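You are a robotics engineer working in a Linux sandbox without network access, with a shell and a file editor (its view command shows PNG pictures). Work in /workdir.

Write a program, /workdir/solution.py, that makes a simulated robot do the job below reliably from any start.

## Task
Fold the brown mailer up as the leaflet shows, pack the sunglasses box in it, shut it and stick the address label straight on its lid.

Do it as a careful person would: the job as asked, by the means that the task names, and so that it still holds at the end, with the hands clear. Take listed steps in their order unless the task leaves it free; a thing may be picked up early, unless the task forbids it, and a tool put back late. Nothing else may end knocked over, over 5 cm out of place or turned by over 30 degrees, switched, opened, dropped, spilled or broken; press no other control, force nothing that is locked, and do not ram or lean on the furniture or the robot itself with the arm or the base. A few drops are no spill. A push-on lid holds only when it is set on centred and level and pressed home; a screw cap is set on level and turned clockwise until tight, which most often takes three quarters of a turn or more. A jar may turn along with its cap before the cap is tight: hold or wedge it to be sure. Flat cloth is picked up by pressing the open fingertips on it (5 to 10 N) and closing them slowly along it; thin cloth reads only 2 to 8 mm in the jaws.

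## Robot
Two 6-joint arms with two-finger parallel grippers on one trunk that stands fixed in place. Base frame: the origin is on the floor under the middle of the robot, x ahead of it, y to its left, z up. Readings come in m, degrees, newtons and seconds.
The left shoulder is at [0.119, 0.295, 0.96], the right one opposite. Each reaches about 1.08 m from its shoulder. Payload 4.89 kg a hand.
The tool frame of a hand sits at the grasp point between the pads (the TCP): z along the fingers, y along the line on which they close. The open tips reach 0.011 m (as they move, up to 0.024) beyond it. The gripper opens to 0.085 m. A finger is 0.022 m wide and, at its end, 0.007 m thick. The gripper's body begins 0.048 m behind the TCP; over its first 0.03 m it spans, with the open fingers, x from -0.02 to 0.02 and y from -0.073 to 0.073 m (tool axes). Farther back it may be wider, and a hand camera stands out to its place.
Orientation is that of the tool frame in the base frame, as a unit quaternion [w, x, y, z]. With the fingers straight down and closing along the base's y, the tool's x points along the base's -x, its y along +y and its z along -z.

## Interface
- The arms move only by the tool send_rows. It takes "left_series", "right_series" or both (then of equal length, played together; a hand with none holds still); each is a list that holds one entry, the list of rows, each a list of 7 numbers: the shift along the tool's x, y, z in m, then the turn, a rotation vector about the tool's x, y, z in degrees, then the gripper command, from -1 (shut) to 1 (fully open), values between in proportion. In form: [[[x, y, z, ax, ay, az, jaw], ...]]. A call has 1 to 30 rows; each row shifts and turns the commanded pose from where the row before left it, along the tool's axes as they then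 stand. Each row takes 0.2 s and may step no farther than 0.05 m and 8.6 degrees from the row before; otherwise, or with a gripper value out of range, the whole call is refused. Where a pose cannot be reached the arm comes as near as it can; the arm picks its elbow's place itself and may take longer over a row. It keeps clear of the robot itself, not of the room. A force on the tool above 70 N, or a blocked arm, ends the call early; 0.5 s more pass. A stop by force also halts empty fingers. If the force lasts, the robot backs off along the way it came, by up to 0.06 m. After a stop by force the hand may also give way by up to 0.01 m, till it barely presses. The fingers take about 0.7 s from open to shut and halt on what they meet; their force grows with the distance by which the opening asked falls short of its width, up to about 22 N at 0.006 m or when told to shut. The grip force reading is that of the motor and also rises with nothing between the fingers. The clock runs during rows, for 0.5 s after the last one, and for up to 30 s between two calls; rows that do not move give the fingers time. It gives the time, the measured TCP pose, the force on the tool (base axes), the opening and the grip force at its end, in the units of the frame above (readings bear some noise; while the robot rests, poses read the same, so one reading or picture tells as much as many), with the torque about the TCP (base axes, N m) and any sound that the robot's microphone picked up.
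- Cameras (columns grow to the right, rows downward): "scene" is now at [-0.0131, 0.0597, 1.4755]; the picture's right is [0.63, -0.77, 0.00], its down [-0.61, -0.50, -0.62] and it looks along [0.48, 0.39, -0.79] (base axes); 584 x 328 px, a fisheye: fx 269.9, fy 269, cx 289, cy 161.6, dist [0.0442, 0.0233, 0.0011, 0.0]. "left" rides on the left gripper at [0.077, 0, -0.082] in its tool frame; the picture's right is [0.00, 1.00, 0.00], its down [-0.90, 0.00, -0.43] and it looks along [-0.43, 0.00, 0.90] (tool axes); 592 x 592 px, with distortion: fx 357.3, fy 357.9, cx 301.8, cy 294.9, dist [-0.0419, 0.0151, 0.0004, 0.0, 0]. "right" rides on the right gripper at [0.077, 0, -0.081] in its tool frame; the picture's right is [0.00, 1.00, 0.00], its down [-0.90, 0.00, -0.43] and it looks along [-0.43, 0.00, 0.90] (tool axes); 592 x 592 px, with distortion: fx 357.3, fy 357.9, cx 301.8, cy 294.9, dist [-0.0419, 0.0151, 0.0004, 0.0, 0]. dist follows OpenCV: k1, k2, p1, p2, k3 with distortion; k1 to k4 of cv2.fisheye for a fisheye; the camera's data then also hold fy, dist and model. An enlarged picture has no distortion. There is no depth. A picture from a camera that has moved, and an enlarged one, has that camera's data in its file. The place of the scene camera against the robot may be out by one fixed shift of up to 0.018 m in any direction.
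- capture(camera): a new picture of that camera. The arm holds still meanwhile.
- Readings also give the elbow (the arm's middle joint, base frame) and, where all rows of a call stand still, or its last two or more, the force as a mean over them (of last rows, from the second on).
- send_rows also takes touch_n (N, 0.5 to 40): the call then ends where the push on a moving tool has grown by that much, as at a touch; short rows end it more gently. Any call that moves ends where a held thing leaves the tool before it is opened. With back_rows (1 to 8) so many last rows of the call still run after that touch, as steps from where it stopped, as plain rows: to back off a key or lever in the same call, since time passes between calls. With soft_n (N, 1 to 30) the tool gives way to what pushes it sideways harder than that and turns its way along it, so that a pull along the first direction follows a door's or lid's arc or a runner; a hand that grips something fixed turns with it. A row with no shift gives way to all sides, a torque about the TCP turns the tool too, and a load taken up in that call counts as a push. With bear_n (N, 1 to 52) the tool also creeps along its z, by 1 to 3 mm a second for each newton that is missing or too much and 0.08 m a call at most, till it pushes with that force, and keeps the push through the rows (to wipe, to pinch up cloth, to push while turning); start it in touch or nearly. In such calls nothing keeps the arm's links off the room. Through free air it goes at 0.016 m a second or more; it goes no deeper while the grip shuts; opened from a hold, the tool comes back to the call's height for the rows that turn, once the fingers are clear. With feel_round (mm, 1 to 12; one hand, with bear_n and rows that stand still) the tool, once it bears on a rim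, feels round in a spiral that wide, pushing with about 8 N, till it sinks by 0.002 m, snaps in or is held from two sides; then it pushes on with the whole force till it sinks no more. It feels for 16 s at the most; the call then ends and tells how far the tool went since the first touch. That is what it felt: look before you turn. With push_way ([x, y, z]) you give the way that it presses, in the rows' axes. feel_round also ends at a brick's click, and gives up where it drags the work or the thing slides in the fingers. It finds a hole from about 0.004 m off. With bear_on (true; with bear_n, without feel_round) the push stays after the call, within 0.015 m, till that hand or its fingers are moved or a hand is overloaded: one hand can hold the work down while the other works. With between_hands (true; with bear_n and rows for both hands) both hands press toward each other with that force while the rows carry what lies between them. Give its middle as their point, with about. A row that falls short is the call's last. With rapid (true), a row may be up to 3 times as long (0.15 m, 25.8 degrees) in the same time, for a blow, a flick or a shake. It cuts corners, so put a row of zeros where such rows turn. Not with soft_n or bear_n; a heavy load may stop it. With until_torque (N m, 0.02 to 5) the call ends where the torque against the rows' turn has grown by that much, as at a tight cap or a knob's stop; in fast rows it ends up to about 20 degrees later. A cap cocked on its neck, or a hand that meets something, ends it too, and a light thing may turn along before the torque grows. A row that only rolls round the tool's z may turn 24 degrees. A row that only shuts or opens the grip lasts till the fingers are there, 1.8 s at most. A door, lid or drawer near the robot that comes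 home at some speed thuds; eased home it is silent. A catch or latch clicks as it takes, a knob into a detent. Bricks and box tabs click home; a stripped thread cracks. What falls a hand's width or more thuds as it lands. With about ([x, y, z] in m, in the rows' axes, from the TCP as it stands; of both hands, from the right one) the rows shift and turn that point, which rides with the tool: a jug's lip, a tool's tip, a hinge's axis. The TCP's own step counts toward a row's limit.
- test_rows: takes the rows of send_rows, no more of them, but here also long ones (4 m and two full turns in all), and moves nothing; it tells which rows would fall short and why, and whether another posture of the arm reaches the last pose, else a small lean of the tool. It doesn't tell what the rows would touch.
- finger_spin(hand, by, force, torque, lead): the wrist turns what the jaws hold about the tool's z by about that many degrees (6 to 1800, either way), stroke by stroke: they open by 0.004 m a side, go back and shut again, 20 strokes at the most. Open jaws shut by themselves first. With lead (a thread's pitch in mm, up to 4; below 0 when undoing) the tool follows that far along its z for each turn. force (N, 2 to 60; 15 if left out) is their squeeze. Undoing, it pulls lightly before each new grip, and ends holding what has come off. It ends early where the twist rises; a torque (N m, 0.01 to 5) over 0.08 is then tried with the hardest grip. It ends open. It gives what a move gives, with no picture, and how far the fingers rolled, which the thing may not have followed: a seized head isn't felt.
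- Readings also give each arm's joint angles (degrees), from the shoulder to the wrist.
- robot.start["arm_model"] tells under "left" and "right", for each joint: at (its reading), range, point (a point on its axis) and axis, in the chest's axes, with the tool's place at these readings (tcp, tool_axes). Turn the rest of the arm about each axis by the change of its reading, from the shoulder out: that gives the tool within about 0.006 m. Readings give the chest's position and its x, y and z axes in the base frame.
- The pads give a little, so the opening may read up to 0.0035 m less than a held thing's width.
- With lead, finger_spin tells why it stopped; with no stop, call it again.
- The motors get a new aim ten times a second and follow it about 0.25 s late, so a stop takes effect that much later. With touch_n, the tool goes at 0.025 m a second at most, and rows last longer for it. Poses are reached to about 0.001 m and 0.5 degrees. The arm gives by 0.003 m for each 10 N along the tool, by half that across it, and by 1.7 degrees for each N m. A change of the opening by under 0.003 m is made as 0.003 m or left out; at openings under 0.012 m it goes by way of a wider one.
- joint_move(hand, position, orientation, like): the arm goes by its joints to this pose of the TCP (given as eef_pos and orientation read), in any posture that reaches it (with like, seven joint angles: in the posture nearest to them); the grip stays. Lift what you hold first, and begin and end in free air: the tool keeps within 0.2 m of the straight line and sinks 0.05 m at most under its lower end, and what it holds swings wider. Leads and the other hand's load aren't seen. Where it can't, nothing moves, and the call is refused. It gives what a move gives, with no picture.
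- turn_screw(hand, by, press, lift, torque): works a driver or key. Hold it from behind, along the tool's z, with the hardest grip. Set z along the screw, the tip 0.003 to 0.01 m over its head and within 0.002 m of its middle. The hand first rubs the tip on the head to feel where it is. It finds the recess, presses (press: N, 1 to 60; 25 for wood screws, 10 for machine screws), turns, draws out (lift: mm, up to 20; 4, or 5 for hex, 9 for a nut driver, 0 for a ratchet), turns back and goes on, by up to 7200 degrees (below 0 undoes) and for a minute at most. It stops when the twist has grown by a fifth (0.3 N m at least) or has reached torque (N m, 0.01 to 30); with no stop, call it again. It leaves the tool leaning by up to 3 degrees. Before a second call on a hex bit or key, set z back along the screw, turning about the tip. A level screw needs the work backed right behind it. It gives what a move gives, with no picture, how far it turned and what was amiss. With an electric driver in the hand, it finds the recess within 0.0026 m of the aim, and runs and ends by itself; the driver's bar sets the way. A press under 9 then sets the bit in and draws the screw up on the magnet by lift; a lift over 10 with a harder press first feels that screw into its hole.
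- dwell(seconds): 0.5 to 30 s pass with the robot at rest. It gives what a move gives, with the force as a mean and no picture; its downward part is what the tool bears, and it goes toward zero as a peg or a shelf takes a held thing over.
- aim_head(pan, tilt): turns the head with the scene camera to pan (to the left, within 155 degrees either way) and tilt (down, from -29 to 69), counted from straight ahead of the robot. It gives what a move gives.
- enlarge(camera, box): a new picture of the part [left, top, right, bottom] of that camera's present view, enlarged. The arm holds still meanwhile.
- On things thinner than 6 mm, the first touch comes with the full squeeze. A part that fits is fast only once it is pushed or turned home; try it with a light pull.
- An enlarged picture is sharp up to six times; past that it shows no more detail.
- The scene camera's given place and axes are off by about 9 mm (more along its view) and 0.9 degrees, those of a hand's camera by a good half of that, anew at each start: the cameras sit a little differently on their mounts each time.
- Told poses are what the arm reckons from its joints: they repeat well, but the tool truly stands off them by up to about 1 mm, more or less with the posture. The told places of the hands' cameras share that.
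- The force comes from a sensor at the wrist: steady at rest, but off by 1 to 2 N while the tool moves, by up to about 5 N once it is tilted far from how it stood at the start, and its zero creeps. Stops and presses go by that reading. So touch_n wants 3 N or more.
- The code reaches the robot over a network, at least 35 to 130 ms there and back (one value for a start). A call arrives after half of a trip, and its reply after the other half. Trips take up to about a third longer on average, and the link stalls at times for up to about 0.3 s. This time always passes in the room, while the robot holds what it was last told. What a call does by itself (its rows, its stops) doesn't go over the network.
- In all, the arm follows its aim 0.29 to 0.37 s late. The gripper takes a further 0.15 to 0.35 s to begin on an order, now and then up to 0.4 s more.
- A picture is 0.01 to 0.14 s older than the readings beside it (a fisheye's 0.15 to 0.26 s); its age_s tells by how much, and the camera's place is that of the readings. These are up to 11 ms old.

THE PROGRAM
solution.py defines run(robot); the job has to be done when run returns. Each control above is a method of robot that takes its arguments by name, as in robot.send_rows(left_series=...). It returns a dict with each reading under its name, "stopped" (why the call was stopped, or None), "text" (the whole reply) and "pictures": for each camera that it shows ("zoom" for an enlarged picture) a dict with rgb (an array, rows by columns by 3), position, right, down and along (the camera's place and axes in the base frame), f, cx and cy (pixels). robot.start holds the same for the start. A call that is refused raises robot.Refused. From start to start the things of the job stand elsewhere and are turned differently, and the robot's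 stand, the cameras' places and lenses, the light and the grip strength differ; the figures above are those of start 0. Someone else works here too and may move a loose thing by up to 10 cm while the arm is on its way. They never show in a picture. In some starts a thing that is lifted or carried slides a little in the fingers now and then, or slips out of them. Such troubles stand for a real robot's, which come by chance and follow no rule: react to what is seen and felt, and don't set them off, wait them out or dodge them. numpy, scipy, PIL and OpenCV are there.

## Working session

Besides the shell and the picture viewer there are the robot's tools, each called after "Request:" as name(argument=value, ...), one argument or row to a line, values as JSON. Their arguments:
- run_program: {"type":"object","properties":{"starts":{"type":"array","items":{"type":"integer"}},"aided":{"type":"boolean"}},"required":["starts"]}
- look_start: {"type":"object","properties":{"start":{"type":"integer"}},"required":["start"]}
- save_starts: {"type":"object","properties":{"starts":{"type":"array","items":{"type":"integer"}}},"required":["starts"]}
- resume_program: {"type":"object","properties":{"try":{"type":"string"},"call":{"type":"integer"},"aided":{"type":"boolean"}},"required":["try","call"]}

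Start 0 reads:
time: 0.0
left_eef_pos: [0.5443, 0.5013, 0.9795]
left_orientation: [0.001, 0.0, 1.0, 0.0]
left_ft_force: [0.0, 0.0, 0.0]
left_ft_torque: [0.0, 0.0, 0.0]
left_gripper_width: 0.0852
left_finger_force: 0.0
left_joint angles: [-25.4, 2.1, 0.0, 112.5, 114.7, 90.0, -25.4]
left_elbow: [0.077, 0.4199, 1.385]
right_eef_pos: [0.3276, -0.4213, 0.9811]
right_orientation: [0.0, 0.0, 1.0, 0.0]
right_ft_force: [0.0, 0.0, 0.0]
right_ft_torque: [0.0, 0.0, 0.0]
right_gripper_width: 0.0852
right_finger_force: 0.0
right_joint angles: [-30.4, -36.5, 0.0, 138.1, 101.6, 90.0, -30.4]
right_elbow: [-0.154, -0.286, 1.302]
chest position: [0.0001, -0.0001, 0.96]
chest axes: [[1.0, 0.0, 0.0], [0.0, 1.0, 0.0], [0.0, 0.0, 1.0]]
head pan, tilt: [39.3, 51.8]
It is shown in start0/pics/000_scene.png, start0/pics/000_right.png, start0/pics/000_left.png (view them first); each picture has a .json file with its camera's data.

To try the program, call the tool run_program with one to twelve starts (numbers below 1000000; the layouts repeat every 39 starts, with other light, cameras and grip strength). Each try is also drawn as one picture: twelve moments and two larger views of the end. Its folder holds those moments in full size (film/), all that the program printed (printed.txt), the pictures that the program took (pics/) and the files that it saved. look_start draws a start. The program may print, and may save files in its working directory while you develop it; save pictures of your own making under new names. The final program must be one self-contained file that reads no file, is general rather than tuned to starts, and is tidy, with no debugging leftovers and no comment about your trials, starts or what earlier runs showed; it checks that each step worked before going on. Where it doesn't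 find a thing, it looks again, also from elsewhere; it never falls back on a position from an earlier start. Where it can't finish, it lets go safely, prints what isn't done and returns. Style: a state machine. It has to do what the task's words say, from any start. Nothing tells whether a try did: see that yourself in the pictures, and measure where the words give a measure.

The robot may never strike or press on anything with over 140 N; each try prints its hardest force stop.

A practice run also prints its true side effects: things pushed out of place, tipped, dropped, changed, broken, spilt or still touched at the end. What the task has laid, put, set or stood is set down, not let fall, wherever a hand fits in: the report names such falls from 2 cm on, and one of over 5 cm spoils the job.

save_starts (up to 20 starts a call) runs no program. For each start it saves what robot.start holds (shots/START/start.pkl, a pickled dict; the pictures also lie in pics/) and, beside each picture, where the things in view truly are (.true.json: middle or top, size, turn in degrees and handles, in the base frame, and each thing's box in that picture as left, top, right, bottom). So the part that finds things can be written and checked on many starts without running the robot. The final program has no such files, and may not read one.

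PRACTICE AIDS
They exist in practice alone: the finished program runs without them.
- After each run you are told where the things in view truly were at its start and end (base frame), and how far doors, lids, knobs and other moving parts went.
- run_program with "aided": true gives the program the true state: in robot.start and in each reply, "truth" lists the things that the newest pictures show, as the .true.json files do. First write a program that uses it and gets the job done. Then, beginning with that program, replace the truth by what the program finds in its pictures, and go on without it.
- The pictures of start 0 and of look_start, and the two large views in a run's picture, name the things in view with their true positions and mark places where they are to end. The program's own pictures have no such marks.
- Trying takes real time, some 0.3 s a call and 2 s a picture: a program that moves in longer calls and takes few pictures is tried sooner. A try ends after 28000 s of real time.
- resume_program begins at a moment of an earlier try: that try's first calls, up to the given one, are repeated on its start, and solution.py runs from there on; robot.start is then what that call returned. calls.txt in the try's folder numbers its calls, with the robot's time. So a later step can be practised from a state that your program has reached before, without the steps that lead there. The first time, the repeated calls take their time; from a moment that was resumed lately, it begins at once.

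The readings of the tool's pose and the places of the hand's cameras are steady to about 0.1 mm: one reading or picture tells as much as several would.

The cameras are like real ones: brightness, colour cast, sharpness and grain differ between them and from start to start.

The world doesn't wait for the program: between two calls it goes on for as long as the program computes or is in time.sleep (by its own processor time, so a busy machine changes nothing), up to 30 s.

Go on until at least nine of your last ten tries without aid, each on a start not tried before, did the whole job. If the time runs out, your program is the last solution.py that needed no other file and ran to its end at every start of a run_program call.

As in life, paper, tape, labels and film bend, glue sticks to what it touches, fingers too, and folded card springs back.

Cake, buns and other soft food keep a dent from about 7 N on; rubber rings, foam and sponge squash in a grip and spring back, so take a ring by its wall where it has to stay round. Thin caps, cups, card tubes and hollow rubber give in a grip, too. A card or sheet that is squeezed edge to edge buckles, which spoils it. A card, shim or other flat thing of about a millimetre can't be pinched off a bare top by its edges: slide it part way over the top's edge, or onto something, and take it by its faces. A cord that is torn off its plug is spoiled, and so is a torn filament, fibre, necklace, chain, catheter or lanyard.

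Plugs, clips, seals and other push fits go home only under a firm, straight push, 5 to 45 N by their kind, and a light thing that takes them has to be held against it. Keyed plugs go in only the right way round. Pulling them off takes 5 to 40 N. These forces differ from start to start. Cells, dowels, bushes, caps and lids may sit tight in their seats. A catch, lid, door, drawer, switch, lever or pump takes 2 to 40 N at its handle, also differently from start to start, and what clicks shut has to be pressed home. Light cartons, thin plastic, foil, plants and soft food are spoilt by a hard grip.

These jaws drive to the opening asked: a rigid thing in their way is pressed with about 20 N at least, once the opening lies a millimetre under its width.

```bash
cd /workdir; ls -laR . | head -50; cat start0/pics/*.json; nproc; free -g; python3 -c "import cv2, numpy, scipy; print(cv2.__version__, numpy.__version__, scipy.__version__)"
```

```text
.:
total 16
drwxr-xr-x  4 agent agent 4096 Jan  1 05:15 .
drwxr-xr-x 22 root  root  4096 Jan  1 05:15 ..
drwxr-xr-x  2 agent agent 4096 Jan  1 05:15 pics
drwxr-xr-x  3 agent agent 4096 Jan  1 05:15 start0

./pics:
total 8
drwxr-xr-x 2 agent agent 4096 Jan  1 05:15 .
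drwxr-xr-x 4 agent agent 4096 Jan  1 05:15 ..

./start0:
total 12
drwxr-xr-x 3 agent agent 4096 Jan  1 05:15 .
drwxr-xr-x 4 agent agent 4096 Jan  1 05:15 ..
drwxr-xr-x 2 agent agent 4096 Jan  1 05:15 pics

./start0/pics:
total 1264
drwxr-xr-x 2 agent agent   4096 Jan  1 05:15 .
drwxr-xr-x 3 agent agent   4096 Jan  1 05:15 ..
-rw-r--r-- 1 agent agent    272 Jan  1  1970 000_left.json
-rw-r--r-- 1 agent agent 532483 Jan  1  1970 000_left.png
-rw-r--r-- 1 agent agent    271 Jan  1  1970 000_right.json
-rw-r--r-- 1 agent agent 418941 Jan  1  1970 000_right.png
-rw-r--r-- 1 agent agent    267 Jan  1  1970 000_scene.json
-rw-r--r-- 1 agent agent 313860 Jan  1  1970 000_scene.png
{"position": [0.4665, 0.5001, 1.0612], "right": [0.0011, 1.0, -0.0004], "down": [0.9023, -0.0009, 0.4312], "along": [0.4312, -0.0007, -0.9023], "f": 357.3, "cx": 301.8, "cy": 294.9, "fy": 357.9, "dist": [-0.0419, 0.0151, 0.0004, 0.0, 0], "model": "radial", "age_s": 0.021}{"position": [0.2504, -0.4213, 1.0626], "right": [0.0001, 1.0, -0.0013], "down": [0.9027, 0.0005, 0.4303], "along": [0.4303, -0.0012, -0.9027], "f": 357.3, "cx": 301.8, "cy": 294.9, "fy": 357.9, "dist": [-0.0419, 0.0151, 0.0004, 0.0, 0], "model": "radial", "age_s": 0.03}{"position": [-0.0131, 0.0597, 1.4755], "right": [0.634, -0.7734, 0.0], "down": [-0.608, -0.4984, -0.618], "along": [0.478, 0.3918, -0.7862], "f": 269.9, "cx": 289.0, "cy": 161.6, "fy": 269.0, "dist": [0.0442, 0.0233, 0.0011, 0.0], "model": "fisheye", "age_s": 0.189}2
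               total        used        free      shared  buff/cache   available
Mem:               3           0           3           0           0           3
Swap:              0           0           0
4.12.0 2.3.5 1.16.1
```

View /workdir/start0/pics/000_scene.png

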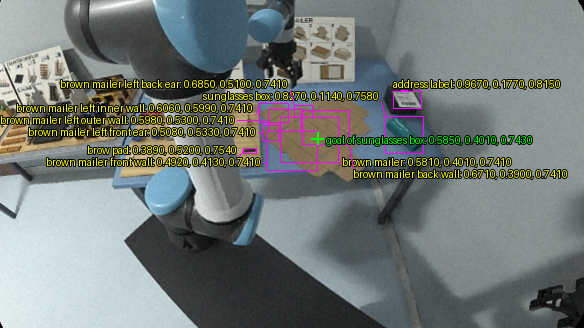

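View /workdir/start0/pics/000_right.png

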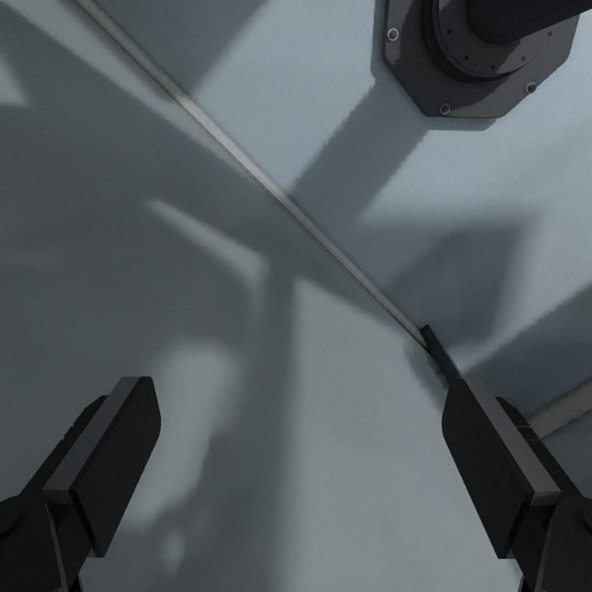

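View /workdir/start0/pics/000_left.png

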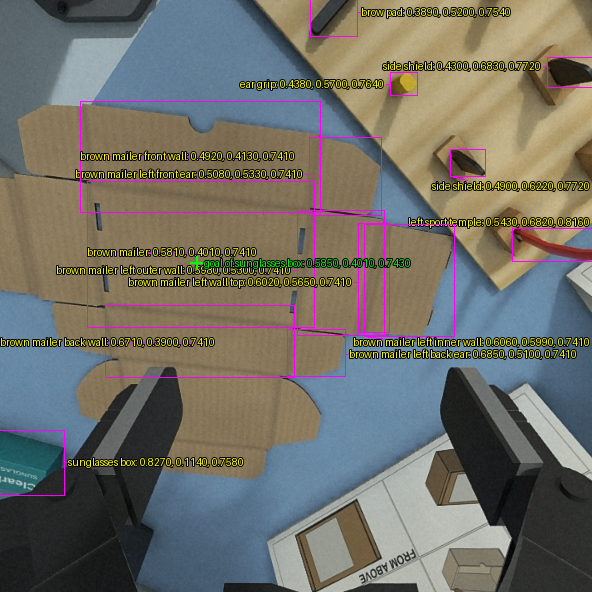

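Request:
save_starts(
  starts=[0,1,2,3,4,5,6,7,8,9,10,11,12,13,14,15,16,17,18,19],
)

```text
shots/0: start.pkl, pics/000_scene.true.json, pics/000_right.true.json, pics/000_left.true.json
shots/1: start.pkl, pics/000_scene.true.json, pics/000_right.true.json, pics/000_left.true.json
shots/2: start.pkl, pics/000_scene.true.json, pics/000_right.true.json, pics/000_left.true.json
shots/3: start.pkl, pics/000_scene.true.json, pics/000_right.true.json, pics/000_left.true.json
shots/4: start.pkl, pics/000_scene.true.json, pics/000_right.true.json, pics/000_left.true.json
shots/5: start.pkl, pics/000_scene.true.json, pics/000_right.true.json, pics/000_left.true.json
shots/6: start.pkl, pics/000_scene.true.json, pics/000_right.true.json, pics/000_left.true.json
shots/7: start.pkl, pics/000_scene.true.json, pics/000_right.true.json, pics/000_left.true.json
shots/8: start.pkl, pics/000_scene.true.json, pics/000_right.true.json, pics/000_left.true.json
shots/9: start.pkl, pics/000_scene.true.json, pics/000_right.true.json, pics/000_left.true.json
shots/10: start.pkl, pics/000_scene.true.json, pics/000_right.true.json, pics/000_left.true.json
shots/11: start.pkl, pics/000_scene.true.json, pics/000_right.true.json, pics/000_left.true.json
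shots/12: start.pkl, pics/000_scene.true.json, pics/000_right.true.json, pics/000_left.true.json
shots/13: start.pkl, pics/000_scene.true.json, pics/000_right.true.json, pics/000_left.true.json
shots/14: start.pkl, pics/000_scene.true.json, pics/000_right.true.json, pics/000_left.true.json
shots/15: start.pkl, pics/000_scene.true.json, pics/000_right.true.json, pics/000_left.true.json
shots/16: start.pkl, pics/000_scene.true.json, pics/000_right.true.json, pics/000_left.true.json
shots/17: start.pkl, pics/000_scene.true.json, pics/000_right.true.json, pics/000_left.true.json
shots/18: start.pkl, pics/000_scene.true.json, pics/000_right.true.json, pics/000_left.true.json
shots/19: start.pkl, pics/000_scene.true.json, pics/000_right.true.json, pics/000_left.true.json
```

```bash
cd /workdir; ls shots/0/pics; cat shots/0/pics/000_scene.true.json; echo; cat shots/0/pics/000_left.true.json; echo; python3 -c "
import pickle
s=pickle.load(open('shots/0/start.pkl','rb'))
for k,v in s.items():
    if k!='pictures': print(k, v)
print({k:{a:(b if a!='rgb' else b.shape) for a,b in v.items()} for k,v in s['pictures'].items()})
"
```

```text
000_left.json
000_left.png
000_left.true.json
000_right.json
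000_right.png
000_right.true.json
000_scene.json
000_scene.png
000_scene.true.json
{"time_s": 0.0, "things": [{"name": "brown mailer", "centre": [0.581, 0.401, 0.741], "size": [0.196, 0.118, 0.003], "yaw": -97.0, "tilt": 0, "foot_top_z": [0.74, 0.743], "box": [280, 117, 338, 162]}, {"name": "sunglasses box", "centre": [0.827, 0.114, 0.758], "size": [0.155, 0.054, 0.036], "yaw": -112.0, "tilt": 0, "foot_top_z": [0.74, 0.776], "box": [385, 116, 423, 153]}, {"name": "brown mailer inside", "top": [0.585, 0.401, 0.743], "size": [0.152, 0.091], "yaw": -97.0}, {"name": "address label", "centre": [0.967, 0.177, 0.815], "size": [0.1, 0.1, 0.0], "yaw": -49.0, "tilt": 0, "foot_top_z": [0.814, 0.816], "box": [393, 91, 421, 108]}, {"name": "brown mailer left front ear", "centre": [0.508, 0.533, 0.741], "handles": [[0.515, 0.553, 0.741]], "moves": "turns", "axis": [0.99, -0.13, 0.0], "pivot": [0.503, 0.507, 0.741], "now": -0.0, "shut_open": [90.0, 0.0], "box": [262, 125, 279, 140]}, {"name": "brown mailer left outer wall", "centre": [0.598, 0.53, 0.741], "moves": "turns", "axis": [0.99, -0.13, 0.0], "pivot": [0.594, 0.499, 0.741], "now": -0.0, "shut_open": [90.0, 0.0], "box": [268, 109, 301, 131]}, {"name": "side shield", "centre": [0.49, 0.622, 0.772], "size": [0.003, 0.021, 0.041], "yaw": -45.0, "tilt": 0, "foot_top_z": [0.751, 0.792]}, {"name": "left sport temple", "centre": [0.543, 0.682, 0.816], "size": [0.012, 0.015, 0.13], "yaw": -45.0, "tilt": 3, "foot_top_z": [0.751, 0.881]}, {"name": "ear grip", "centre": [0.438, 0.57, 0.764], "size": [0.008, 0.012, 0.03], "yaw": -45.0, "tilt": 0, "foot_top_z": [0.749, 0.779]}, {"name": "brown mailer left wall top", "centre": [0.602, 0.565, 0.741], "moves": "turns", "axis": [0.99, -0.13, 0.0], "pivot": [0.602, 0.561, 0.741], "now": 0.0, "shut_open":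 [90.0, 0.0]}, {"name": "brown mailer front wall", "centre": [0.492, 0.413, 0.741], "moves": "turns", "axis": [0.13, 0.99, 0.0], "pivot": [0.523, 0.409, 0.741], "now": 0.0, "shut_open": [90.0, 0.0], "box": [267, 131, 317, 170]}, {"name": "brown mailer left inner wall", "centre": [0.606, 0.599, 0.741], "handles": [[0.609, 0.622, 0.741]], "moves": "turns", "axis": [0.99, -0.13, 0.0], "pivot": [0.602, 0.568, 0.741], "now": 0.0, "shut_open": [90.0, 0.0], "box": [259, 103, 288, 122]}, {"name": "brow pad", "centre": [0.389, 0.52, 0.754], "size": [0.044, 0.008, 0.011], "yaw": -45.0, "tilt": 0, "foot_top_z": [0.749, 0.76], "box": [243, 148, 256, 153]}, {"name": "brown mailer left back ear", "centre": [0.685, 0.51, 0.741], "handles": [[0.684, 0.532, 0.741]], "moves": "turns", "axis": [0.99, -0.13, 0.0], "pivot": [0.684, 0.484, 0.741], "now": 0.0, "shut_open": [90.0, 0.0], "box": [294, 105, 312, 117]}, {"name": "brown mailer back wall", "centre": [0.671, 0.39, 0.741], "moves": "turns", "axis": [-0.13, -0.99, 0.0], "pivot": [0.64, 0.394, 0.741], "now": -0.0, "shut_open": [90.0, 0.0], "box": [302, 110, 349, 144]}, {"name": "side shield", "centre": [0.43, 0.683, 0.772], "size": [0.003, 0.021, 0.041], "yaw": -45.0, "tilt": 0, "foot_top_z": [0.751, 0.792]}]}
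{"time_s": 0.0, "things": [{"name": "brown mailer", "centre": [0.581, 0.401, 0.741], "size": [0.196, 0.118, 0.003], "yaw": -97.0, "tilt": 0, "foot_top_z": [0.74, 0.743], "box": [87, 181, 314, 327]}, {"name": "sunglasses box", "centre": [0.827, 0.114, 0.758], "size": [0.155, 0.054, 0.036], "yaw": -112.0, "tilt": 0, "foot_top_z": [0.74, 0.776], "box": [-2, 430, 64, 495]}, {"name": "brown mailer inside", "top": [0.585, 0.401, 0.743], "size": [0.152, 0.091], "yaw": -97.0}, {"name": "address label", "centre": [0.967, 0.177, 0.815], "size": [0.1, 0.1, 0.0], "yaw": -49.0, "tilt": 0, "foot_top_z": [0.814, 0.816]}, {"name": "brown mailer left front ear", "centre": [0.508, 0.533, 0.741], "handles": [[0.515, 0.553, 0.741]], "moves": "turns", "axis": [0.99, -0.13, 0.0], "pivot": [0.503, 0.507, 0.741], "now": -0.0, "shut_open": [90.0, 0.0], "box": [309, 137, 381, 215]}, {"name": "brown mailer left outer wall", "centre": [0.598, 0.53, 0.741], "moves": "turns", "axis": [0.99, -0.13, 0.0], "pivot": [0.594, 0.499, 0.741], "now": -0.0, "shut_open": [90.0, 0.0], "box": [297, 210, 384, 335]}, {"name": "side shield", "centre": [0.49, 0.622, 0.772], "size": [0.003, 0.021, 0.041], "yaw": -45.0, "tilt": 0, "foot_top_z": [0.751, 0.792], "box": [450, 149, 485, 176]}, {"name": "left sport temple", "centre": [0.543, 0.682, 0.816], "size": [0.012, 0.015, 0.13], "yaw": -45.0, "tilt": 3, "foot_top_z": [0.751, 0.881], "box": [512, 228, 606, 261]}, {"name": "ear grip", "centre": [0.438, 0.57, 0.764], "size": [0.008, 0.012, 0.03], "yaw": -45.0, "tilt": 0, "foot_top_z": [0.749, 0.779], "box": [390, 72, 417, 95]}, {"name": "brown mailer left wall top", "centre": [0.602, 0.565, 0.741], "moves": "turns", "axis": [0.99, -0.13, 0.0], "pivot": [0.602, 0.561, 0.741], "now": 0.0, "shut_open": [90.0, 0.0], "box":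 [358, 223, 389, 332]}, {"name": "brown mailer front wall", "centre": [0.492, 0.413, 0.741], "moves": "turns", "axis": [0.13, 0.99, 0.0], "pivot": [0.523, 0.409, 0.741], "now": 0.0, "shut_open": [90.0, 0.0], "box": [80, 101, 320, 212]}, {"name": "brown mailer left inner wall", "centre": [0.606, 0.599, 0.741], "handles": [[0.609, 0.622, 0.741]], "moves": "turns", "axis": [0.99, -0.13, 0.0], "pivot": [0.602, 0.568, 0.741], "now": 0.0, "shut_open": [90.0, 0.0], "box": [364, 224, 454, 336]}, {"name": "brow pad", "centre": [0.389, 0.52, 0.754], "size": [0.044, 0.008, 0.011], "yaw": -45.0, "tilt": 0, "foot_top_z": [0.749, 0.76], "box": [310, -10, 357, 36]}, {"name": "brown mailer left back ear", "centre": [0.685, 0.51, 0.741], "handles": [[0.684, 0.532, 0.741]], "moves": "turns", "axis": [0.99, -0.13, 0.0], "pivot": [0.684, 0.484, 0.741], "now": 0.0, "shut_open": [90.0, 0.0], "box": [287, 329, 345, 376]}, {"name": "brown mailer back wall", "centre": [0.671, 0.39, 0.741], "moves": "turns", "axis": [-0.13, -0.99, 0.0], "pivot": [0.64, 0.394, 0.741], "now": -0.0, "shut_open": [90.0, 0.0], "box": [105, 305, 294, 377]}, {"name": "side shield", "centre": [0.43, 0.683, 0.772], "size": [0.003, 0.021, 0.041], "yaw": -45.0, "tilt": 0, "foot_top_z": [0.751, 0.792], "box": [547, 57, 596, 87]}]}
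stopped None
text time: 0.0
left_eef_pos: [0.5443, 0.5013, 0.9795]
left_orientation: [0.001, 0.0, 1.0, 0.0]
left_ft_force: [0.0, 0.0, 0.0]
left_ft_torque: [0.0, 0.0, 0.0]
left_gripper_width: 0.0852
left_finger_force: 0.0
left_joint angles: [-25.4, 2.1, 0.0, 112.5, 114.7, 90.0, -25.4]
left_elbow: [0.077, 0.4199, 1.385]
right_eef_pos: [0.3276, -0.4213, 0.9811]
right_orientation: [0.0, 0.0, 1.0, 0.0]
right_ft_force: [0.0, 0.0, 0.0]
right_ft_torque: [0.0, 0.0, 0.0]
right_gripper_width: 0.0852
right_finger_force: 0.0
right_joint angles: [-30.4, -36.5, 0.0, 138.1, 101.6, 90.0, -30.4]
right_elbow: [-0.154, -0.286, 1.302]
chest position: [0.0001, -0.0001, 0.96]
chest axes: [[1.0, 0.0, 0.0], [0.0, 1.0, 0.0], [0.0, 0.0, 1.0]]
head pan, tilt: [39.3, 51.8]
time 0.0
left_eef_pos [0.5443, 0.5013, 0.9795]
left_orientation [0.001, 0.0, 1.0, 0.0]
left_ft_force [0.0, 0.0, 0.0]
left_ft_torque [0.0, 0.0, 0.0]
left_gripper_width 0.0852
left_finger_force 0.0
left_joint angles [-25.4, 2.1, 0.0, 112.5, 114.7, 90.0, -25.4]
left_elbow [0.077, 0.4199, 1.385]
right_eef_pos [0.3276, -0.4213, 0.9811]
right_orientation [0.0, 0.0, 1.0, 0.0]
right_ft_force [0.0, 0.0, 0.0]
right_ft_torque [0.0, 0.0, 0.0]
right_gripper_width 0.0852
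right_finger_force 0.0
right_joint angles [-30.4, -36.5, 0.0, 138.1, 101.6, 90.0, -30.4]
right_elbow [-0.154, -0.286, 1.302]
chest position [0.0001, -0.0001, 0.96]
chest axes [[1.0, 0.0, 0.0], [0.0, 1.0, 0.0], [0.0, 0.0, 1.0]]
head pan, tilt [39.3, 51.8]
arm_model {'left': {'at': [-25.35, 2.09, 0.0, 112.53, 114.72, 90.01, -25.39], 'range': [[-170.0, 170.0], [-95.0, 112.0], [0.0, 0.0], [2.0, 164.0], [-66.0, 273.0], [-170.0, 170.0], [-175.0, 175.0]], 'point': [[0.06, 0.42, 0.0], [0.1191, 0.2953, 0.0], [0.1191, 0.2953, 0.0], [0.077, 0.4203, 0.4247], [0.3991, 0.5729, 0.2614], [0.4534, 0.4581, 0.2614], [0.544, 0.501, 0.1616]], 'axis': [[0.0, 0.0, -1.0], [-0.4282, 0.9037, 0.0], [0.0, 0.0, 0.0], [-0.4282, 0.9037, 0.0], [0.4282, -0.9037, 0.0], [0.9037, 0.4282, 0.0016], [-0.0014, -0.0008, 1.0]], 'slides': [False, False, False, False, False, False, False], 'tcp': [0.5442, 0.5012, 0.0195], 'tool_axes': [[-1.0, 0.0007, -0.0014], [0.0007, 1.0, 0.0008], [0.0014, 0.0008, -1.0]]}, 'right': {'at': [-30.35, -36.46, 0.0, 138.07, 101.64, 89.98, -30.38], 'range': [[-170.0, 170.0], [-95.0, 112.0], [0.0, 0.0], [2.0, 164.0], [-66.0, 273.0], [-170.0, 170.0], [-175.0, 175.0]], 'point': [[0.06, -0.42, 0.0], [0.1297, -0.3009, 0.0], [0.1297, -0.3009, 0.0], [-0.1544, -0.2863, 0.3418], [0.177, -0.4804, 0.2629], [0.2411, -0.3708, 0.2629], [0.3275, -0.4213, 0.163]], 'axis': [[0.0, 0.0, 1.0], [0.5053, 0.8629, 0.0], [0.0, 0.0, 0.0], [0.5053, 0.8629, 0.0], [-0.5053, -0.8629, 0.0], [-0.8629, 0.5053, -0.0006], [0.0007, -0.0001, -1.0]], 'slides': [False, False, False, False, False, False, False], 'tcp': [0.3276, -0.4213, 0.021], 'tool_axes': [[-1.0, -0.0005, -0.0007], [-0.0005, 1.0, -0.0001], [0.0007, -0.0001, -1.0]]}}
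{'scene': {'position': array([-0.0131,  0.0597,  1.4755]), 'right': array([ 0.634 , -0.7734,  0.    ]), 'down': array([-0.608 , -0.4984, -0.618 ]), 'along': array([ 0.478 ,  0.3918, -0.7862]), 'f': 269.9, 'cx': 289.0, 'cy': 161.6, 'fy': 269.0, 'dist': array([0.0442, 0.0233, 0.0011, 0.    ]), 'model': 'fisheye', 'age_s': 0.189, 'rgb': (328, 584, 3)}, 'right': {'position': array([ 0.2504, -0.4213,  1.0626]), 'right': array([ 1.0e-04,  1.0e+00, -1.3e-03]), 'down': array([9.027e-01, 5.000e-04, 4.303e-01]), 'along': array([ 0.4303, -0.0012, -0.9027]), 'f': 357.3, 'cx': 301.8, 'cy': 294.9, 'fy': 357.9, 'dist': array([-0.0419,  0.0151,  0.0004,  0.    ,  0.    ]), 'model': 'radial', 'age_s': 0.03, 'rgb': (592, 592, 3)}, 'left': {'position': array([0.4665, 0.5001, 1.0612]), 'right': array([ 1.1e-03,  1.0e+00, -4.0e-04]), 'down': array([ 9.023e-01, -9.000e-04,  4.312e-01]), 'along': array([ 4.312e-01, -7.000e-04, -9.023e-01]), 'f': 357.3, 'cx': 301.8, 'cy': 294.9, 'fy': 357.9, 'dist': array([-0.0419,  0.0151,  0.0004,  0.    ,  0.    ]), 'model': 'radial', 'age_s': 0.021, 'rgb': (592, 592, 3)}}
```

Request:
save_starts(
  starts=[20,21,22,23,24,25,26,27,28,29,30,31,32,33,34,35,36,37,38],
)

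```text
shots/20: start.pkl, pics/000_scene.true.json, pics/000_right.true.json, pics/000_left.true.json
shots/21: start.pkl, pics/000_scene.true.json, pics/000_right.true.json, pics/000_left.true.json
shots/22: start.pkl, pics/000_scene.true.json, pics/000_right.true.json, pics/000_left.true.json
shots/23: start.pkl, pics/000_scene.true.json, pics/000_right.true.json, pics/000_left.true.json
shots/24: start.pkl, pics/000_scene.true.json, pics/000_right.true.json, pics/000_left.true.json
shots/25: start.pkl, pics/000_scene.true.json, pics/000_right.true.json, pics/000_left.true.json
shots/26: start.pkl, pics/000_scene.true.json, pics/000_right.true.json, pics/000_left.true.json
shots/27: start.pkl, pics/000_scene.true.json, pics/000_right.true.json, pics/000_left.true.json
shots/28: start.pkl, pics/000_scene.true.json, pics/000_right.true.json, pics/000_left.true.json
shots/29: start.pkl, pics/000_scene.true.json, pics/000_right.true.json, pics/000_left.true.json
shots/30: start.pkl, pics/000_scene.true.json, pics/000_right.true.json, pics/000_left.true.json
shots/31: start.pkl, pics/000_scene.true.json, pics/000_right.true.json, pics/000_left.true.json
shots/32: start.pkl, pics/000_scene.true.json, pics/000_right.true.json, pics/000_left.true.json
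shots/33: start.pkl, pics/000_scene.true.json, pics/000_right.true.json, pics/000_left.true.json
shots/34: start.pkl, pics/000_scene.true.json, pics/000_right.true.json, pics/000_left.true.json
shots/35: start.pkl, pics/000_scene.true.json, pics/000_right.true.json, pics/000_left.true.json
shots/36: start.pkl, pics/000_scene.true.json, pics/000_right.true.json, pics/000_left.true.json
shots/37: start.pkl, pics/000_scene.true.json, pics/000_right.true.json, pics/000_left.true.json
shots/38: start.pkl, pics/000_scene.true.json, pics/000_right.true.json, pics/000_left.true.json
```

```bash
cd /workdir; python3 -c "
import pickle,json,glob
for i in range(39):
    s=pickle.load(open(f'shots/{i}/start.pkl','rb'))
    T={}
    for c in ['scene','left','right']:
        for t in json.load(open(f'shots/{i}/pics/000_{c}.true.json'))['things']:
            T[t['name']]=t
    def f(n):
        t=T.get(n)
        return (t['centre'],t['yaw']) if t else None
    print(i, 'M',f('brown mailer'),'B',f('sunglasses box'),'L',f('address label'), s['head pan, tilt'], T['brown mailer']['size'] if 'brown mailer' in T else '', T['sunglasses box']['size'] if 'sunglasses box' in T else '')
"
python3 -c "
from PIL import Image
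import pickle, numpy as np
ims=[pickle.load(open(f'/workdir/shots/{i}/start.pkl','rb'))['pictures']['scene']['rgb'] for i in range(12)]
rows=[np.hstack(ims[i*3:i*3+3]) for i in range(4)]
Image.fromarray(np.vstack(rows)).save('/tmp/m.png')
"
```

```text
0 M ([0.581, 0.401, 0.741], -97.0) B ([0.827, 0.114, 0.758], -112.0) L ([0.967, 0.177, 0.815], -49.0) [39.3, 51.8] [0.196, 0.118, 0.003] [0.155, 0.054, 0.036]
1 M ([0.642, 0.358, 0.741], 13.0) B ([0.814, 0.152, 0.758], -90.0) L ([0.954, 0.288, 0.815], -8.0) [45.2, 36.5] [0.196, 0.118, 0.003] [0.155, 0.054, 0.036]
2 M ([0.529, -0.215, 0.741], -86.0) B ([0.608, -0.525, 0.758], -19.0) L ([0.771, -0.518, 0.815], -73.0) [-27.8, 47.9] [0.196, 0.118, 0.003] [0.155, 0.054, 0.036]
3 M ([0.691, -0.235, 0.741], 24.0) B ([0.604, -0.515, 0.758], -177.0) L ([0.728, -0.457, 0.815], -92.0) [-19.7, 46.7] [0.196, 0.118, 0.003] [0.155, 0.054, 0.036]
4 M ([0.629, -0.25, 0.741], -78.0) B ([0.537, -0.544, 0.758], 81.0) L ([0.714, -0.597, 0.815], -97.0) [-30.5, 46.8] [0.196, 0.118, 0.003] [0.155, 0.054, 0.036]
5 M ([0.68, 0.354, 0.741], -67.0) B ([0.941, 0.113, 0.758], -26.0) L ([0.99, 0.264, 0.815], -74.0) [-9.1, 38.5] [0.196, 0.118, 0.003] [0.155, 0.054, 0.036]
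6 M ([0.593, 0.406, 0.741], -64.0) B ([0.808, 0.131, 0.758], 151.0) L ([0.896, 0.236, 0.815], -10.0) [16.8, 45.7] [0.196, 0.118, 0.003] [0.155, 0.054, 0.036]
7 M ([0.659, 0.333, 0.741], -61.0) B ([0.91, 0.044, 0.758], -102.0) L ([0.986, 0.161, 0.815], -42.0) [20.6, 47.6] [0.196, 0.118, 0.003] [0.155, 0.054, 0.036]
8 M ([0.677, -0.15, 0.741], -100.0) B ([0.575, -0.433, 0.758], -67.0) L ([0.786, -0.449, 0.815], -65.0) [-16.5, 46.1] [0.196, 0.118, 0.003] [0.155, 0.054, 0.036]
9 M ([0.644, 0.346, 0.741], -92.0) B ([0.885, 0.113, 0.758], 109.0) L ([1.015, 0.234, 0.815], -62.0) [23.3, 45.2] [0.196, 0.118, 0.003] [0.155, 0.054, 0.036]
10 M ([0.593, -0.23, 0.741], -78.0) B ([0.606, -0.504, 0.758], -14.0) L ([0.764, -0.495, 0.815], -56.0) [-30.3, 46.9] [0.196, 0.118, 0.003] [0.155, 0.054, 0.036]
11 M ([0.731, 0.36, 0.741], -45.0) B ([0.926, 0.102, 0.758], 112.0) L ([0.996, 0.279, 0.815], -23.0) [17.5, 54.3] [0.196, 0.118, 0.003] [0.155, 0.054, 0.036]
12 M ([0.73, 0.396, 0.741], 37.0) B ([0.819, 0.165, 0.758], -93.0) L ([0.919, 0.263, 0.815], -45.0) [0.2, 42.8] [0.196, 0.118, 0.003] [0.155, 0.054, 0.036]
13 M ([0.649, 0.355, 0.741], -6.0) B ([0.822, 0.116, 0.758], 163.0) L ([0.938, 0.283, 0.815], -40.0) [13.4, 43.5] [0.196, 0.118, 0.003] [0.155, 0.054, 0.036]
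14 M ([0.688, 0.315, 0.741], -30.0) B ([0.939, 0.017, 0.758], -143.0) L ([0.973, 0.25, 0.815], -67.0) [39.3, 38.4] [0.196, 0.118, 0.003] [0.155, 0.054, 0.036]
15 M ([0.717, -0.236, 0.741], -54.0) B ([0.623, -0.572, 0.758], -17.0) L ([0.817, -0.592, 0.815], -54.0) [-50.9, 37.6] [0.196, 0.118, 0.003] [0.155, 0.054, 0.036]
16 M ([0.66, 0.323, 0.741], -39.0) B ([0.86, 0.097, 0.758], -4.0) L ([0.963, 0.337, 0.815], -62.0) [37.7, 33.9] [0.196, 0.118, 0.003] [0.155, 0.054, 0.036]
17 M ([0.748, 0.467, 0.741], 18.0) B ([0.774, 0.187, 0.758], -34.0) L ([0.897, 0.263, 0.815], -70.0) [16.7, 43.5] [0.196, 0.118, 0.003] [0.155, 0.054, 0.036]
18 M ([0.623, -0.247, 0.741], -62.0) B ([0.627, -0.531, 0.758], 102.0) L ([0.791, -0.482, 0.815], -94.0) [-31.6, 47.8] [0.196, 0.118, 0.003] [0.155, 0.054, 0.036]
19 M ([0.706, -0.21, 0.741], -29.0) B ([0.645, -0.445, 0.758], -108.0) L ([0.786, -0.478, 0.815], -79.0) [-21.5, 43.4] [0.196, 0.118, 0.003] [0.155, 0.054, 0.036]
20 M ([0.661, 0.353, 0.741], -31.0) B ([0.882, 0.133, 0.758], -93.0) L ([0.982, 0.275, 0.815], -77.0) [24.0, 46.6] [0.196, 0.118, 0.003] [0.155, 0.054, 0.036]
21 M ([0.654, 0.323, 0.741], -63.0) B ([0.841, 0.1, 0.758], -91.0) L ([0.995, 0.279, 0.815], -77.0) [19.4, 42.7] [0.196, 0.118, 0.003] [0.155, 0.054, 0.036]
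22 M ([0.728, 0.382, 0.741], 55.0) B ([0.817, 0.091, 0.758], -127.0) L ([0.919, 0.263, 0.815], -45.0) [10.9, 46.7] [0.196, 0.118, 0.003] [0.155, 0.054, 0.036]
23 M ([0.696, -0.149, 0.741], -62.0) B ([0.598, -0.483, 0.758], 55.0) L ([0.856, -0.454, 0.815], -99.0) [-21.8, 44.0] [0.196, 0.118, 0.003] [0.155, 0.054, 0.036]
24 M ([0.62, 0.316, 0.741], -49.0) B ([0.831, 0.063, 0.758], 150.0) L ([0.977, 0.18, 0.815], -28.0) [38.0, 23.5] [0.196, 0.118, 0.003] [0.155, 0.054, 0.036]
25 M ([0.65, -0.198, 0.741], -80.0) B ([0.603, -0.492, 0.758], 114.0) L ([0.815, -0.51, 0.815], -107.0) [-24.1, 43.7] [0.196, 0.118, 0.003] [0.155, 0.054, 0.036]
26 M ([0.645, 0.309, 0.741], -63.0) B ([0.895, 0.055, 0.758], 31.0) L ([1.021, 0.237, 0.815], -62.0) [9.1, 46.5] [0.196, 0.118, 0.003] [0.155, 0.054, 0.036]
27 M ([0.634, 0.308, 0.741], -26.0) B ([0.79, 0.082, 0.758], -60.0) L ([0.907, 0.358, 0.815], -13.0) [-5.1, 59.3] [0.196, 0.118, 0.003] [0.155, 0.054, 0.036]
28 M ([0.597, -0.265, 0.741], -59.0) B ([0.586, -0.533, 0.758], -132.0) L ([0.73, -0.564, 0.815], -88.0) [-21.5, 48.6] [0.196, 0.118, 0.003] [0.155, 0.054, 0.036]
29 M ([0.746, -0.233, 0.741], -29.0) B ([0.65, -0.51, 0.758], -139.0) L ([0.824, -0.534, 0.815], -93.0) [-24.3, 44.0] [0.196, 0.118, 0.003] [0.155, 0.054, 0.036]
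30 M ([0.637, -0.229, 0.741], -80.0) B ([0.632, -0.526, 0.758], 36.0) L ([0.794, -0.533, 0.815], -109.0) [-27.2, 44.1] [0.196, 0.118, 0.003] [0.155, 0.054, 0.036]
31 M ([0.618, -0.133, 0.741], -80.0) B ([0.541, -0.482, 0.758], -125.0) L ([0.752, -0.464, 0.815], -97.0) [-17.1, 46.8] [0.196, 0.118, 0.003] [0.155, 0.054, 0.036]
32 M ([0.633, 0.438, 0.741], -53.0) B ([0.829, 0.146, 0.758], -15.0) L ([0.979, 0.295, 0.815], -27.0) [21.1, 41.8] [0.196, 0.118, 0.003] [0.155, 0.054, 0.036]
33 M ([0.618, 0.292, 0.741], -43.0) B ([0.952, 0.103, 0.758], -134.0) L ([0.919, 0.231, 0.815], -49.0) [43.0, 47.1] [0.196, 0.118, 0.003] [0.155, 0.054, 0.036]
34 M ([0.601, 0.347, 0.741], -17.0) B ([0.83, 0.147, 0.758], 175.0) L ([0.883, 0.297, 0.815], -70.0) [30.4, 50.7] [0.196, 0.118, 0.003] [0.155, 0.054, 0.036]
35 M ([0.616, 0.289, 0.741], -51.0) B ([0.884, 0.054, 0.758], 41.0) L ([0.988, 0.234, 0.815], -28.0) [24.4, 46.9] [0.196, 0.118, 0.003] [0.155, 0.054, 0.036]
36 M ([0.693, 0.417, 0.741], 37.0) B ([0.811, 0.137, 0.758], 71.0) L ([0.923, 0.31, 0.815], -33.0) [10.1, 45.7] [0.196, 0.118, 0.003] [0.155, 0.054, 0.036]
37 M ([0.687, 0.287, 0.741], -35.0) B ([0.861, 0.076, 0.758], -146.0) L ([0.934, 0.223, 0.815], -44.0) [17.0, 42.7] [0.196, 0.118, 0.003] [0.155, 0.054, 0.036]
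38 M ([0.675, 0.346, 0.741], -19.0) B ([0.866, 0.116, 0.758], 12.0) L ([0.965, 0.292, 0.815], -56.0) [23.7, 21.8] [0.196, 0.118, 0.003] [0.155, 0.054, 0.036]
```

View /tmp/m.png

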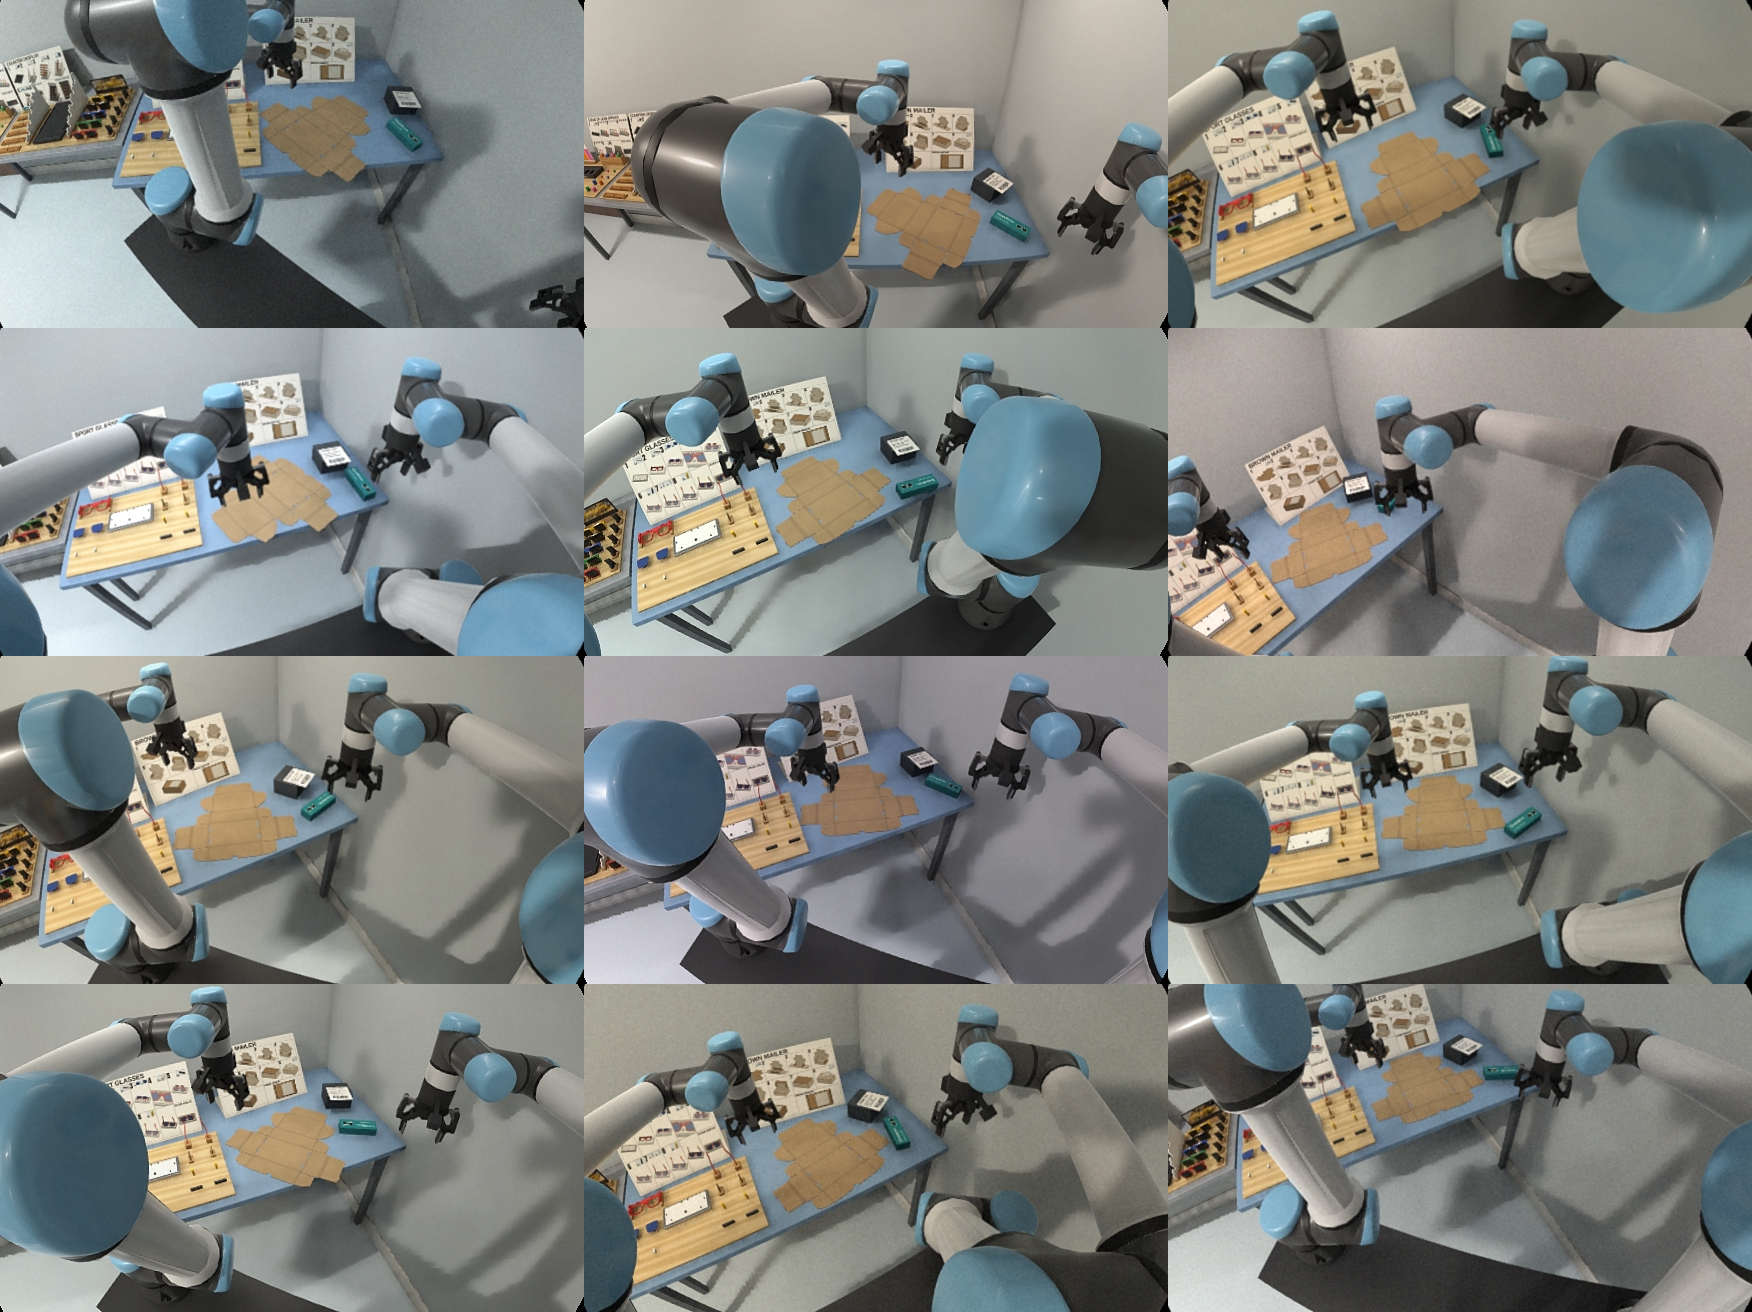

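```bash
cd /workdir; mkdir -p dev; cat > solution.py <<'EOF'
import numpy as np, json
from scipy.spatial.transform import Rotation as Rot
def run(robot):
    s=robot.start
    for t in s.get('truth',[]): print(t)
    r=robot.capture(camera='scene')
    print(r['text'])
    r=robot.enlarge(camera='scene', box=[270,40,390,130])
    r=robot.enlarge(camera='scene', box=[320,90,420,180])
    r=robot.enlarge(camera='scene', box=[200,120,370,220])
    print(r['text'])
    print({k:v for k,v in r['pictures']['zoom'].items() if k!='rgb'}, r['pictures']['zoom']['rgb'].shape)
EOF
python3 -c "
from PIL import Image
import pickle, numpy as np
ims=[pickle.load(open(f'/workdir/shots/{i}/start.pkl','rb'))['pictures']['scene']['rgb'] for i in range(12,24)]
rows=[np.hstack(ims[i*3:i*3+3]) for i in range(4)]
Image.fromarray(np.vstack(rows)).save('/tmp/m.png')
"
```

```text
(no output)
```

Request:
run_program(
  starts=[9],
  aided=true,
)

```text
start 9: the program ran to its end; ended at 0 s after 4 calls; force stops 0; side effects: none; picture: runs/003_start9/film.png
truly, at the start (base frame, m): brown mailer middle [0.644, 0.346, 0.741], turned -92.0 degrees; sunglasses box middle [0.885, 0.113, 0.758], turned 109.0 degrees; brown mailer inside top [0.648, 0.346, 0.743], turned -92.0 degrees; address label middle [1.015, 0.234, 0.815], turned -62.0 degrees; ear grip middle [0.474, 0.535, 0.764], turned -45.0 degrees; brow pad middle [0.424, 0.485, 0.754], turned -45.0 degrees; side shield middle [0.526, 0.587, 0.772], turned -45.0 degrees; brown mailer left front ear middle [0.559, 0.47, 0.741], turned to -0.0 degrees (shut 90.0, open 0.0); brown mailer front wall middle [0.554, 0.349, 0.741], turned to 0.0 degrees (shut 90.0, open 0.0); ear grip middle [0.413, 0.595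, 0.764], turned -45.0 degrees; brow pad middle [0.363, 0.546, 0.754], turned -45.0 degrees; left sport temple middle [0.578, 0.647, 0.816], turned -45.0 degrees; side shield middle [0.465, 0.647, 0.772], turned -45.0 degrees; brown mailer left outer wall middle [0.648, 0.476, 0.741], turned to -0.0 degrees (shut 90.0, open 0.0); right sport temple middle [0.525, 0.699, 0.816], turned -45.0 degrees; brown mailer left wall top middle [0.649, 0.511, 0.741], turned to 0.0 degrees (shut 90.0, open 0.0)
truly, at the end (base frame, m): brown mailer middle [0.644, 0.346, 0.741], turned -92.0 degrees; sunglasses box middle [0.885, 0.113, 0.758], turned 109.0 degrees; brown mailer inside top [0.648, 0.346, 0.743], turned -92.0 degrees; address label middle [1.015, 0.234, 0.815], turned -62.0 degrees; ear grip middle [0.474, 0.535, 0.764], turned -45.0 degrees; brow pad middle [0.424, 0.485, 0.754], turned -45.0 degrees; side shield middle [0.526, 0.587, 0.772], turned -45.0 degrees; brown mailer left front ear middle [0.559, 0.47, 0.741], turned to -0.0 degrees (shut 90.0, open 0.0); brown mailer front wall middle [0.554, 0.349, 0.741], turned to 0.0 degrees (shut 90.0, open 0.0); ear grip middle [0.413, 0.595, 0.764], turned -45.0 degrees; brow pad middle [0.363, 0.546, 0.754], turned -45.0 degrees; left sport temple middle [0.578, 0.647, 0.816], turned -45.0 degrees; side shield middle [0.465, 0.647, 0.772], turned -45.0 degrees; brown mailer left outer wall middle [0.648, 0.476, 0.741], turned to -0.0 degrees (shut 90.0, open 0.0); right sport temple middle [0.525, 0.699, 0.816], turned -45.0 degrees; brown mailer left wall top middle [0.649, 0.511, 0.741], turned to 0.0 degrees (shut 90.0, open 0.0)
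truly, parts that move: brown mailer left front ear turns from 90 (shut) to 0 (open) degrees: -0 at the start, -0 to -0 on the way, -0 at the end; brown mailer front wall turns from 90 (shut) to 0 (open) degrees: 0 at the start, 0 to 0 on the way, 0 at the end; brown mailer left outer wall turns from 90 (shut) to 0 (open) degrees: -0 at the start, -0 to -0 on the way, -0 at the end; brown mailer left wall top turns from 90 (shut) to 0 (open) degrees: 0 at the start, 0 to 0 on the way, 0 at the end
tilt': 0, 'foot_top_z': [0.74, 0.776]}
{'name': 'brown mailer inside', 'top': [0.648, 0.346, 0.743], 'size': [0.152, 0.091], 'yaw': -92.0}
{'name': 'address label', 'centre': [1.015, 0.234, 0.815], 'size': [0.1, 0.1, 0.0], 'yaw': -62.0, 'tilt': 0, 'foot_top_z': [0.814, 0.816]}
{'name': 'ear grip', 'centre': [0.474, 0.535, 0.764], 'size': [0.008, 0.012, 0.03], 'yaw': -45.0, 'tilt': 0, 'foot_top_z': [0.749, 0.779]}
{'name': 'brow pad', 'centre': [0.424, 0.485, 0.754], 'size': [0.044, 0.008, 0.011], 'yaw': -45.0, 'tilt': 0, 'foot_top_z': [0.749, 0.76]}
{'name': 'side shield', 'centre': [0.526, 0.587, 0.772], 'size': [0.003, 0.021, 0.041], 'yaw': -45.0, 'tilt': 0, 'foot_top_z': [0.751, 0.792]}
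{'name': 'brown mailer left front ear', 'centre': [0.559, 0.47, 0.741], 'handles': [[0.563, 0.49, 0.741]], 'moves': 'turns', 'axis': [1.0, -0.03, 0.0], 'pivot': [0.556, 0.444, 0.741], 'now': -0.0, 'shut_open': [90.0, 0.0]}
{'name': 'brown mailer front wall', 'centre': [0.554, 0.349, 0.741], 'moves': 'turns', 'axis': [0.03, 1.0, 0.0], 'pivot': [0.585, 0.348, 0.741], 'now': 0.0, 'shut_open': [90.0, 0.0]}
{'name': 'ear grip', 'centre': [0.413, 0.595, 0.764], 'size': [0.008, 0.012, 0.03], 'yaw': -45.0, 'tilt': 0, 'foot_top_z': [0.749, 0.779]}
{'name': 'brow pad', 'centre': [0.363, 0.546, 0.754], 'size': [0.044, 0.008, 0.011], 'yaw': -45.0, 'tilt': 0, 'foot_top_z': [0.749, 0.76]}
{'name': 'left sport temple', 'centre': [0.578, 0.647, 0.816], 'size': [0.012, 0.015, 0.13], 'yaw': -45.0, 'tilt': 3, 'foot_top_z': [0.751, 0.881]}
{'name': 'side shield', 'centre': [0.465, 0.647, 0.772], 'size': [0.003, 0.021, 0.041], 'yaw': -45.0, 'tilt': 0, 'foot_top_z': [0.751, 0.792]}
{'name': 'brown mailer left outer wall', 'centre': [0.648, 0.476, 0.741], 'moves': 'turns', 'axis': [1.0, -0.03, 0.0], 'pivot': [0.647, 0.444, 0.741], 'now': -0.0, 'shut_open': [90.0, 0.0]}
{'name': 'right sport temple', 'centre': [0.525, 0.699, 0.816], 'size': [0.012, 0.015, 0.13], 'yaw': -45.0, 'tilt': 3, 'foot_top_z': [0.751, 0.881]}
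{'name': 'brown mailer left wall top', 'centre': [0.649, 0.511, 0.741], 'moves': 'turns', 'axis': [1.0, -0.03, 0.0], 'pivot': [0.649, 0.507, 0.741], 'now': 0.0, 'shut_open': [90.0, 0.0]}
taken
3.29 times; it has an f, cx and cy of its own
{'position': array([0.0085, 0.0407, 1.4869]), 'right': array([ 0.3958, -0.9184,  0.    ]), 'down': array([-0.6515, -0.2807, -0.7048]), 'along': array([ 0.6473,  0.2789, -0.7094]), 'f': 887.8, 'cx': 306.2, 'cy': 262.2, 'age_s': 0.198} (584, 584, 3)
```

```bash
cd /workdir; ls -R runs/003_start9 | head -40; cat runs/003_start9/calls.txt
```

```text
runs/003_start9:
calls.txt
film
film.png
pics
printed.txt
solution.py

runs/003_start9/film:
00_0s.png
01_0s.png
02_0s.png
03_0s.png
04_0s.png
05_0s.png
06_0s.png
07_0s.png
08_0s.png
09_0s.png
10_0s.png
11_0s.png

runs/003_start9/pics:
000_left.json
000_left.png
000_right.json
000_right.png
000_scene.json
000_scene.png
001_scene.json
001_scene.png
002_zoom.json
002_zoom.png
003_zoom.json
003_zoom.png
004_zoom.json
004_zoom.png
1 0.1 s capture
2 0.1 s enlarge
3 0.2 s enlarge
4 0.3 s enlarge
```

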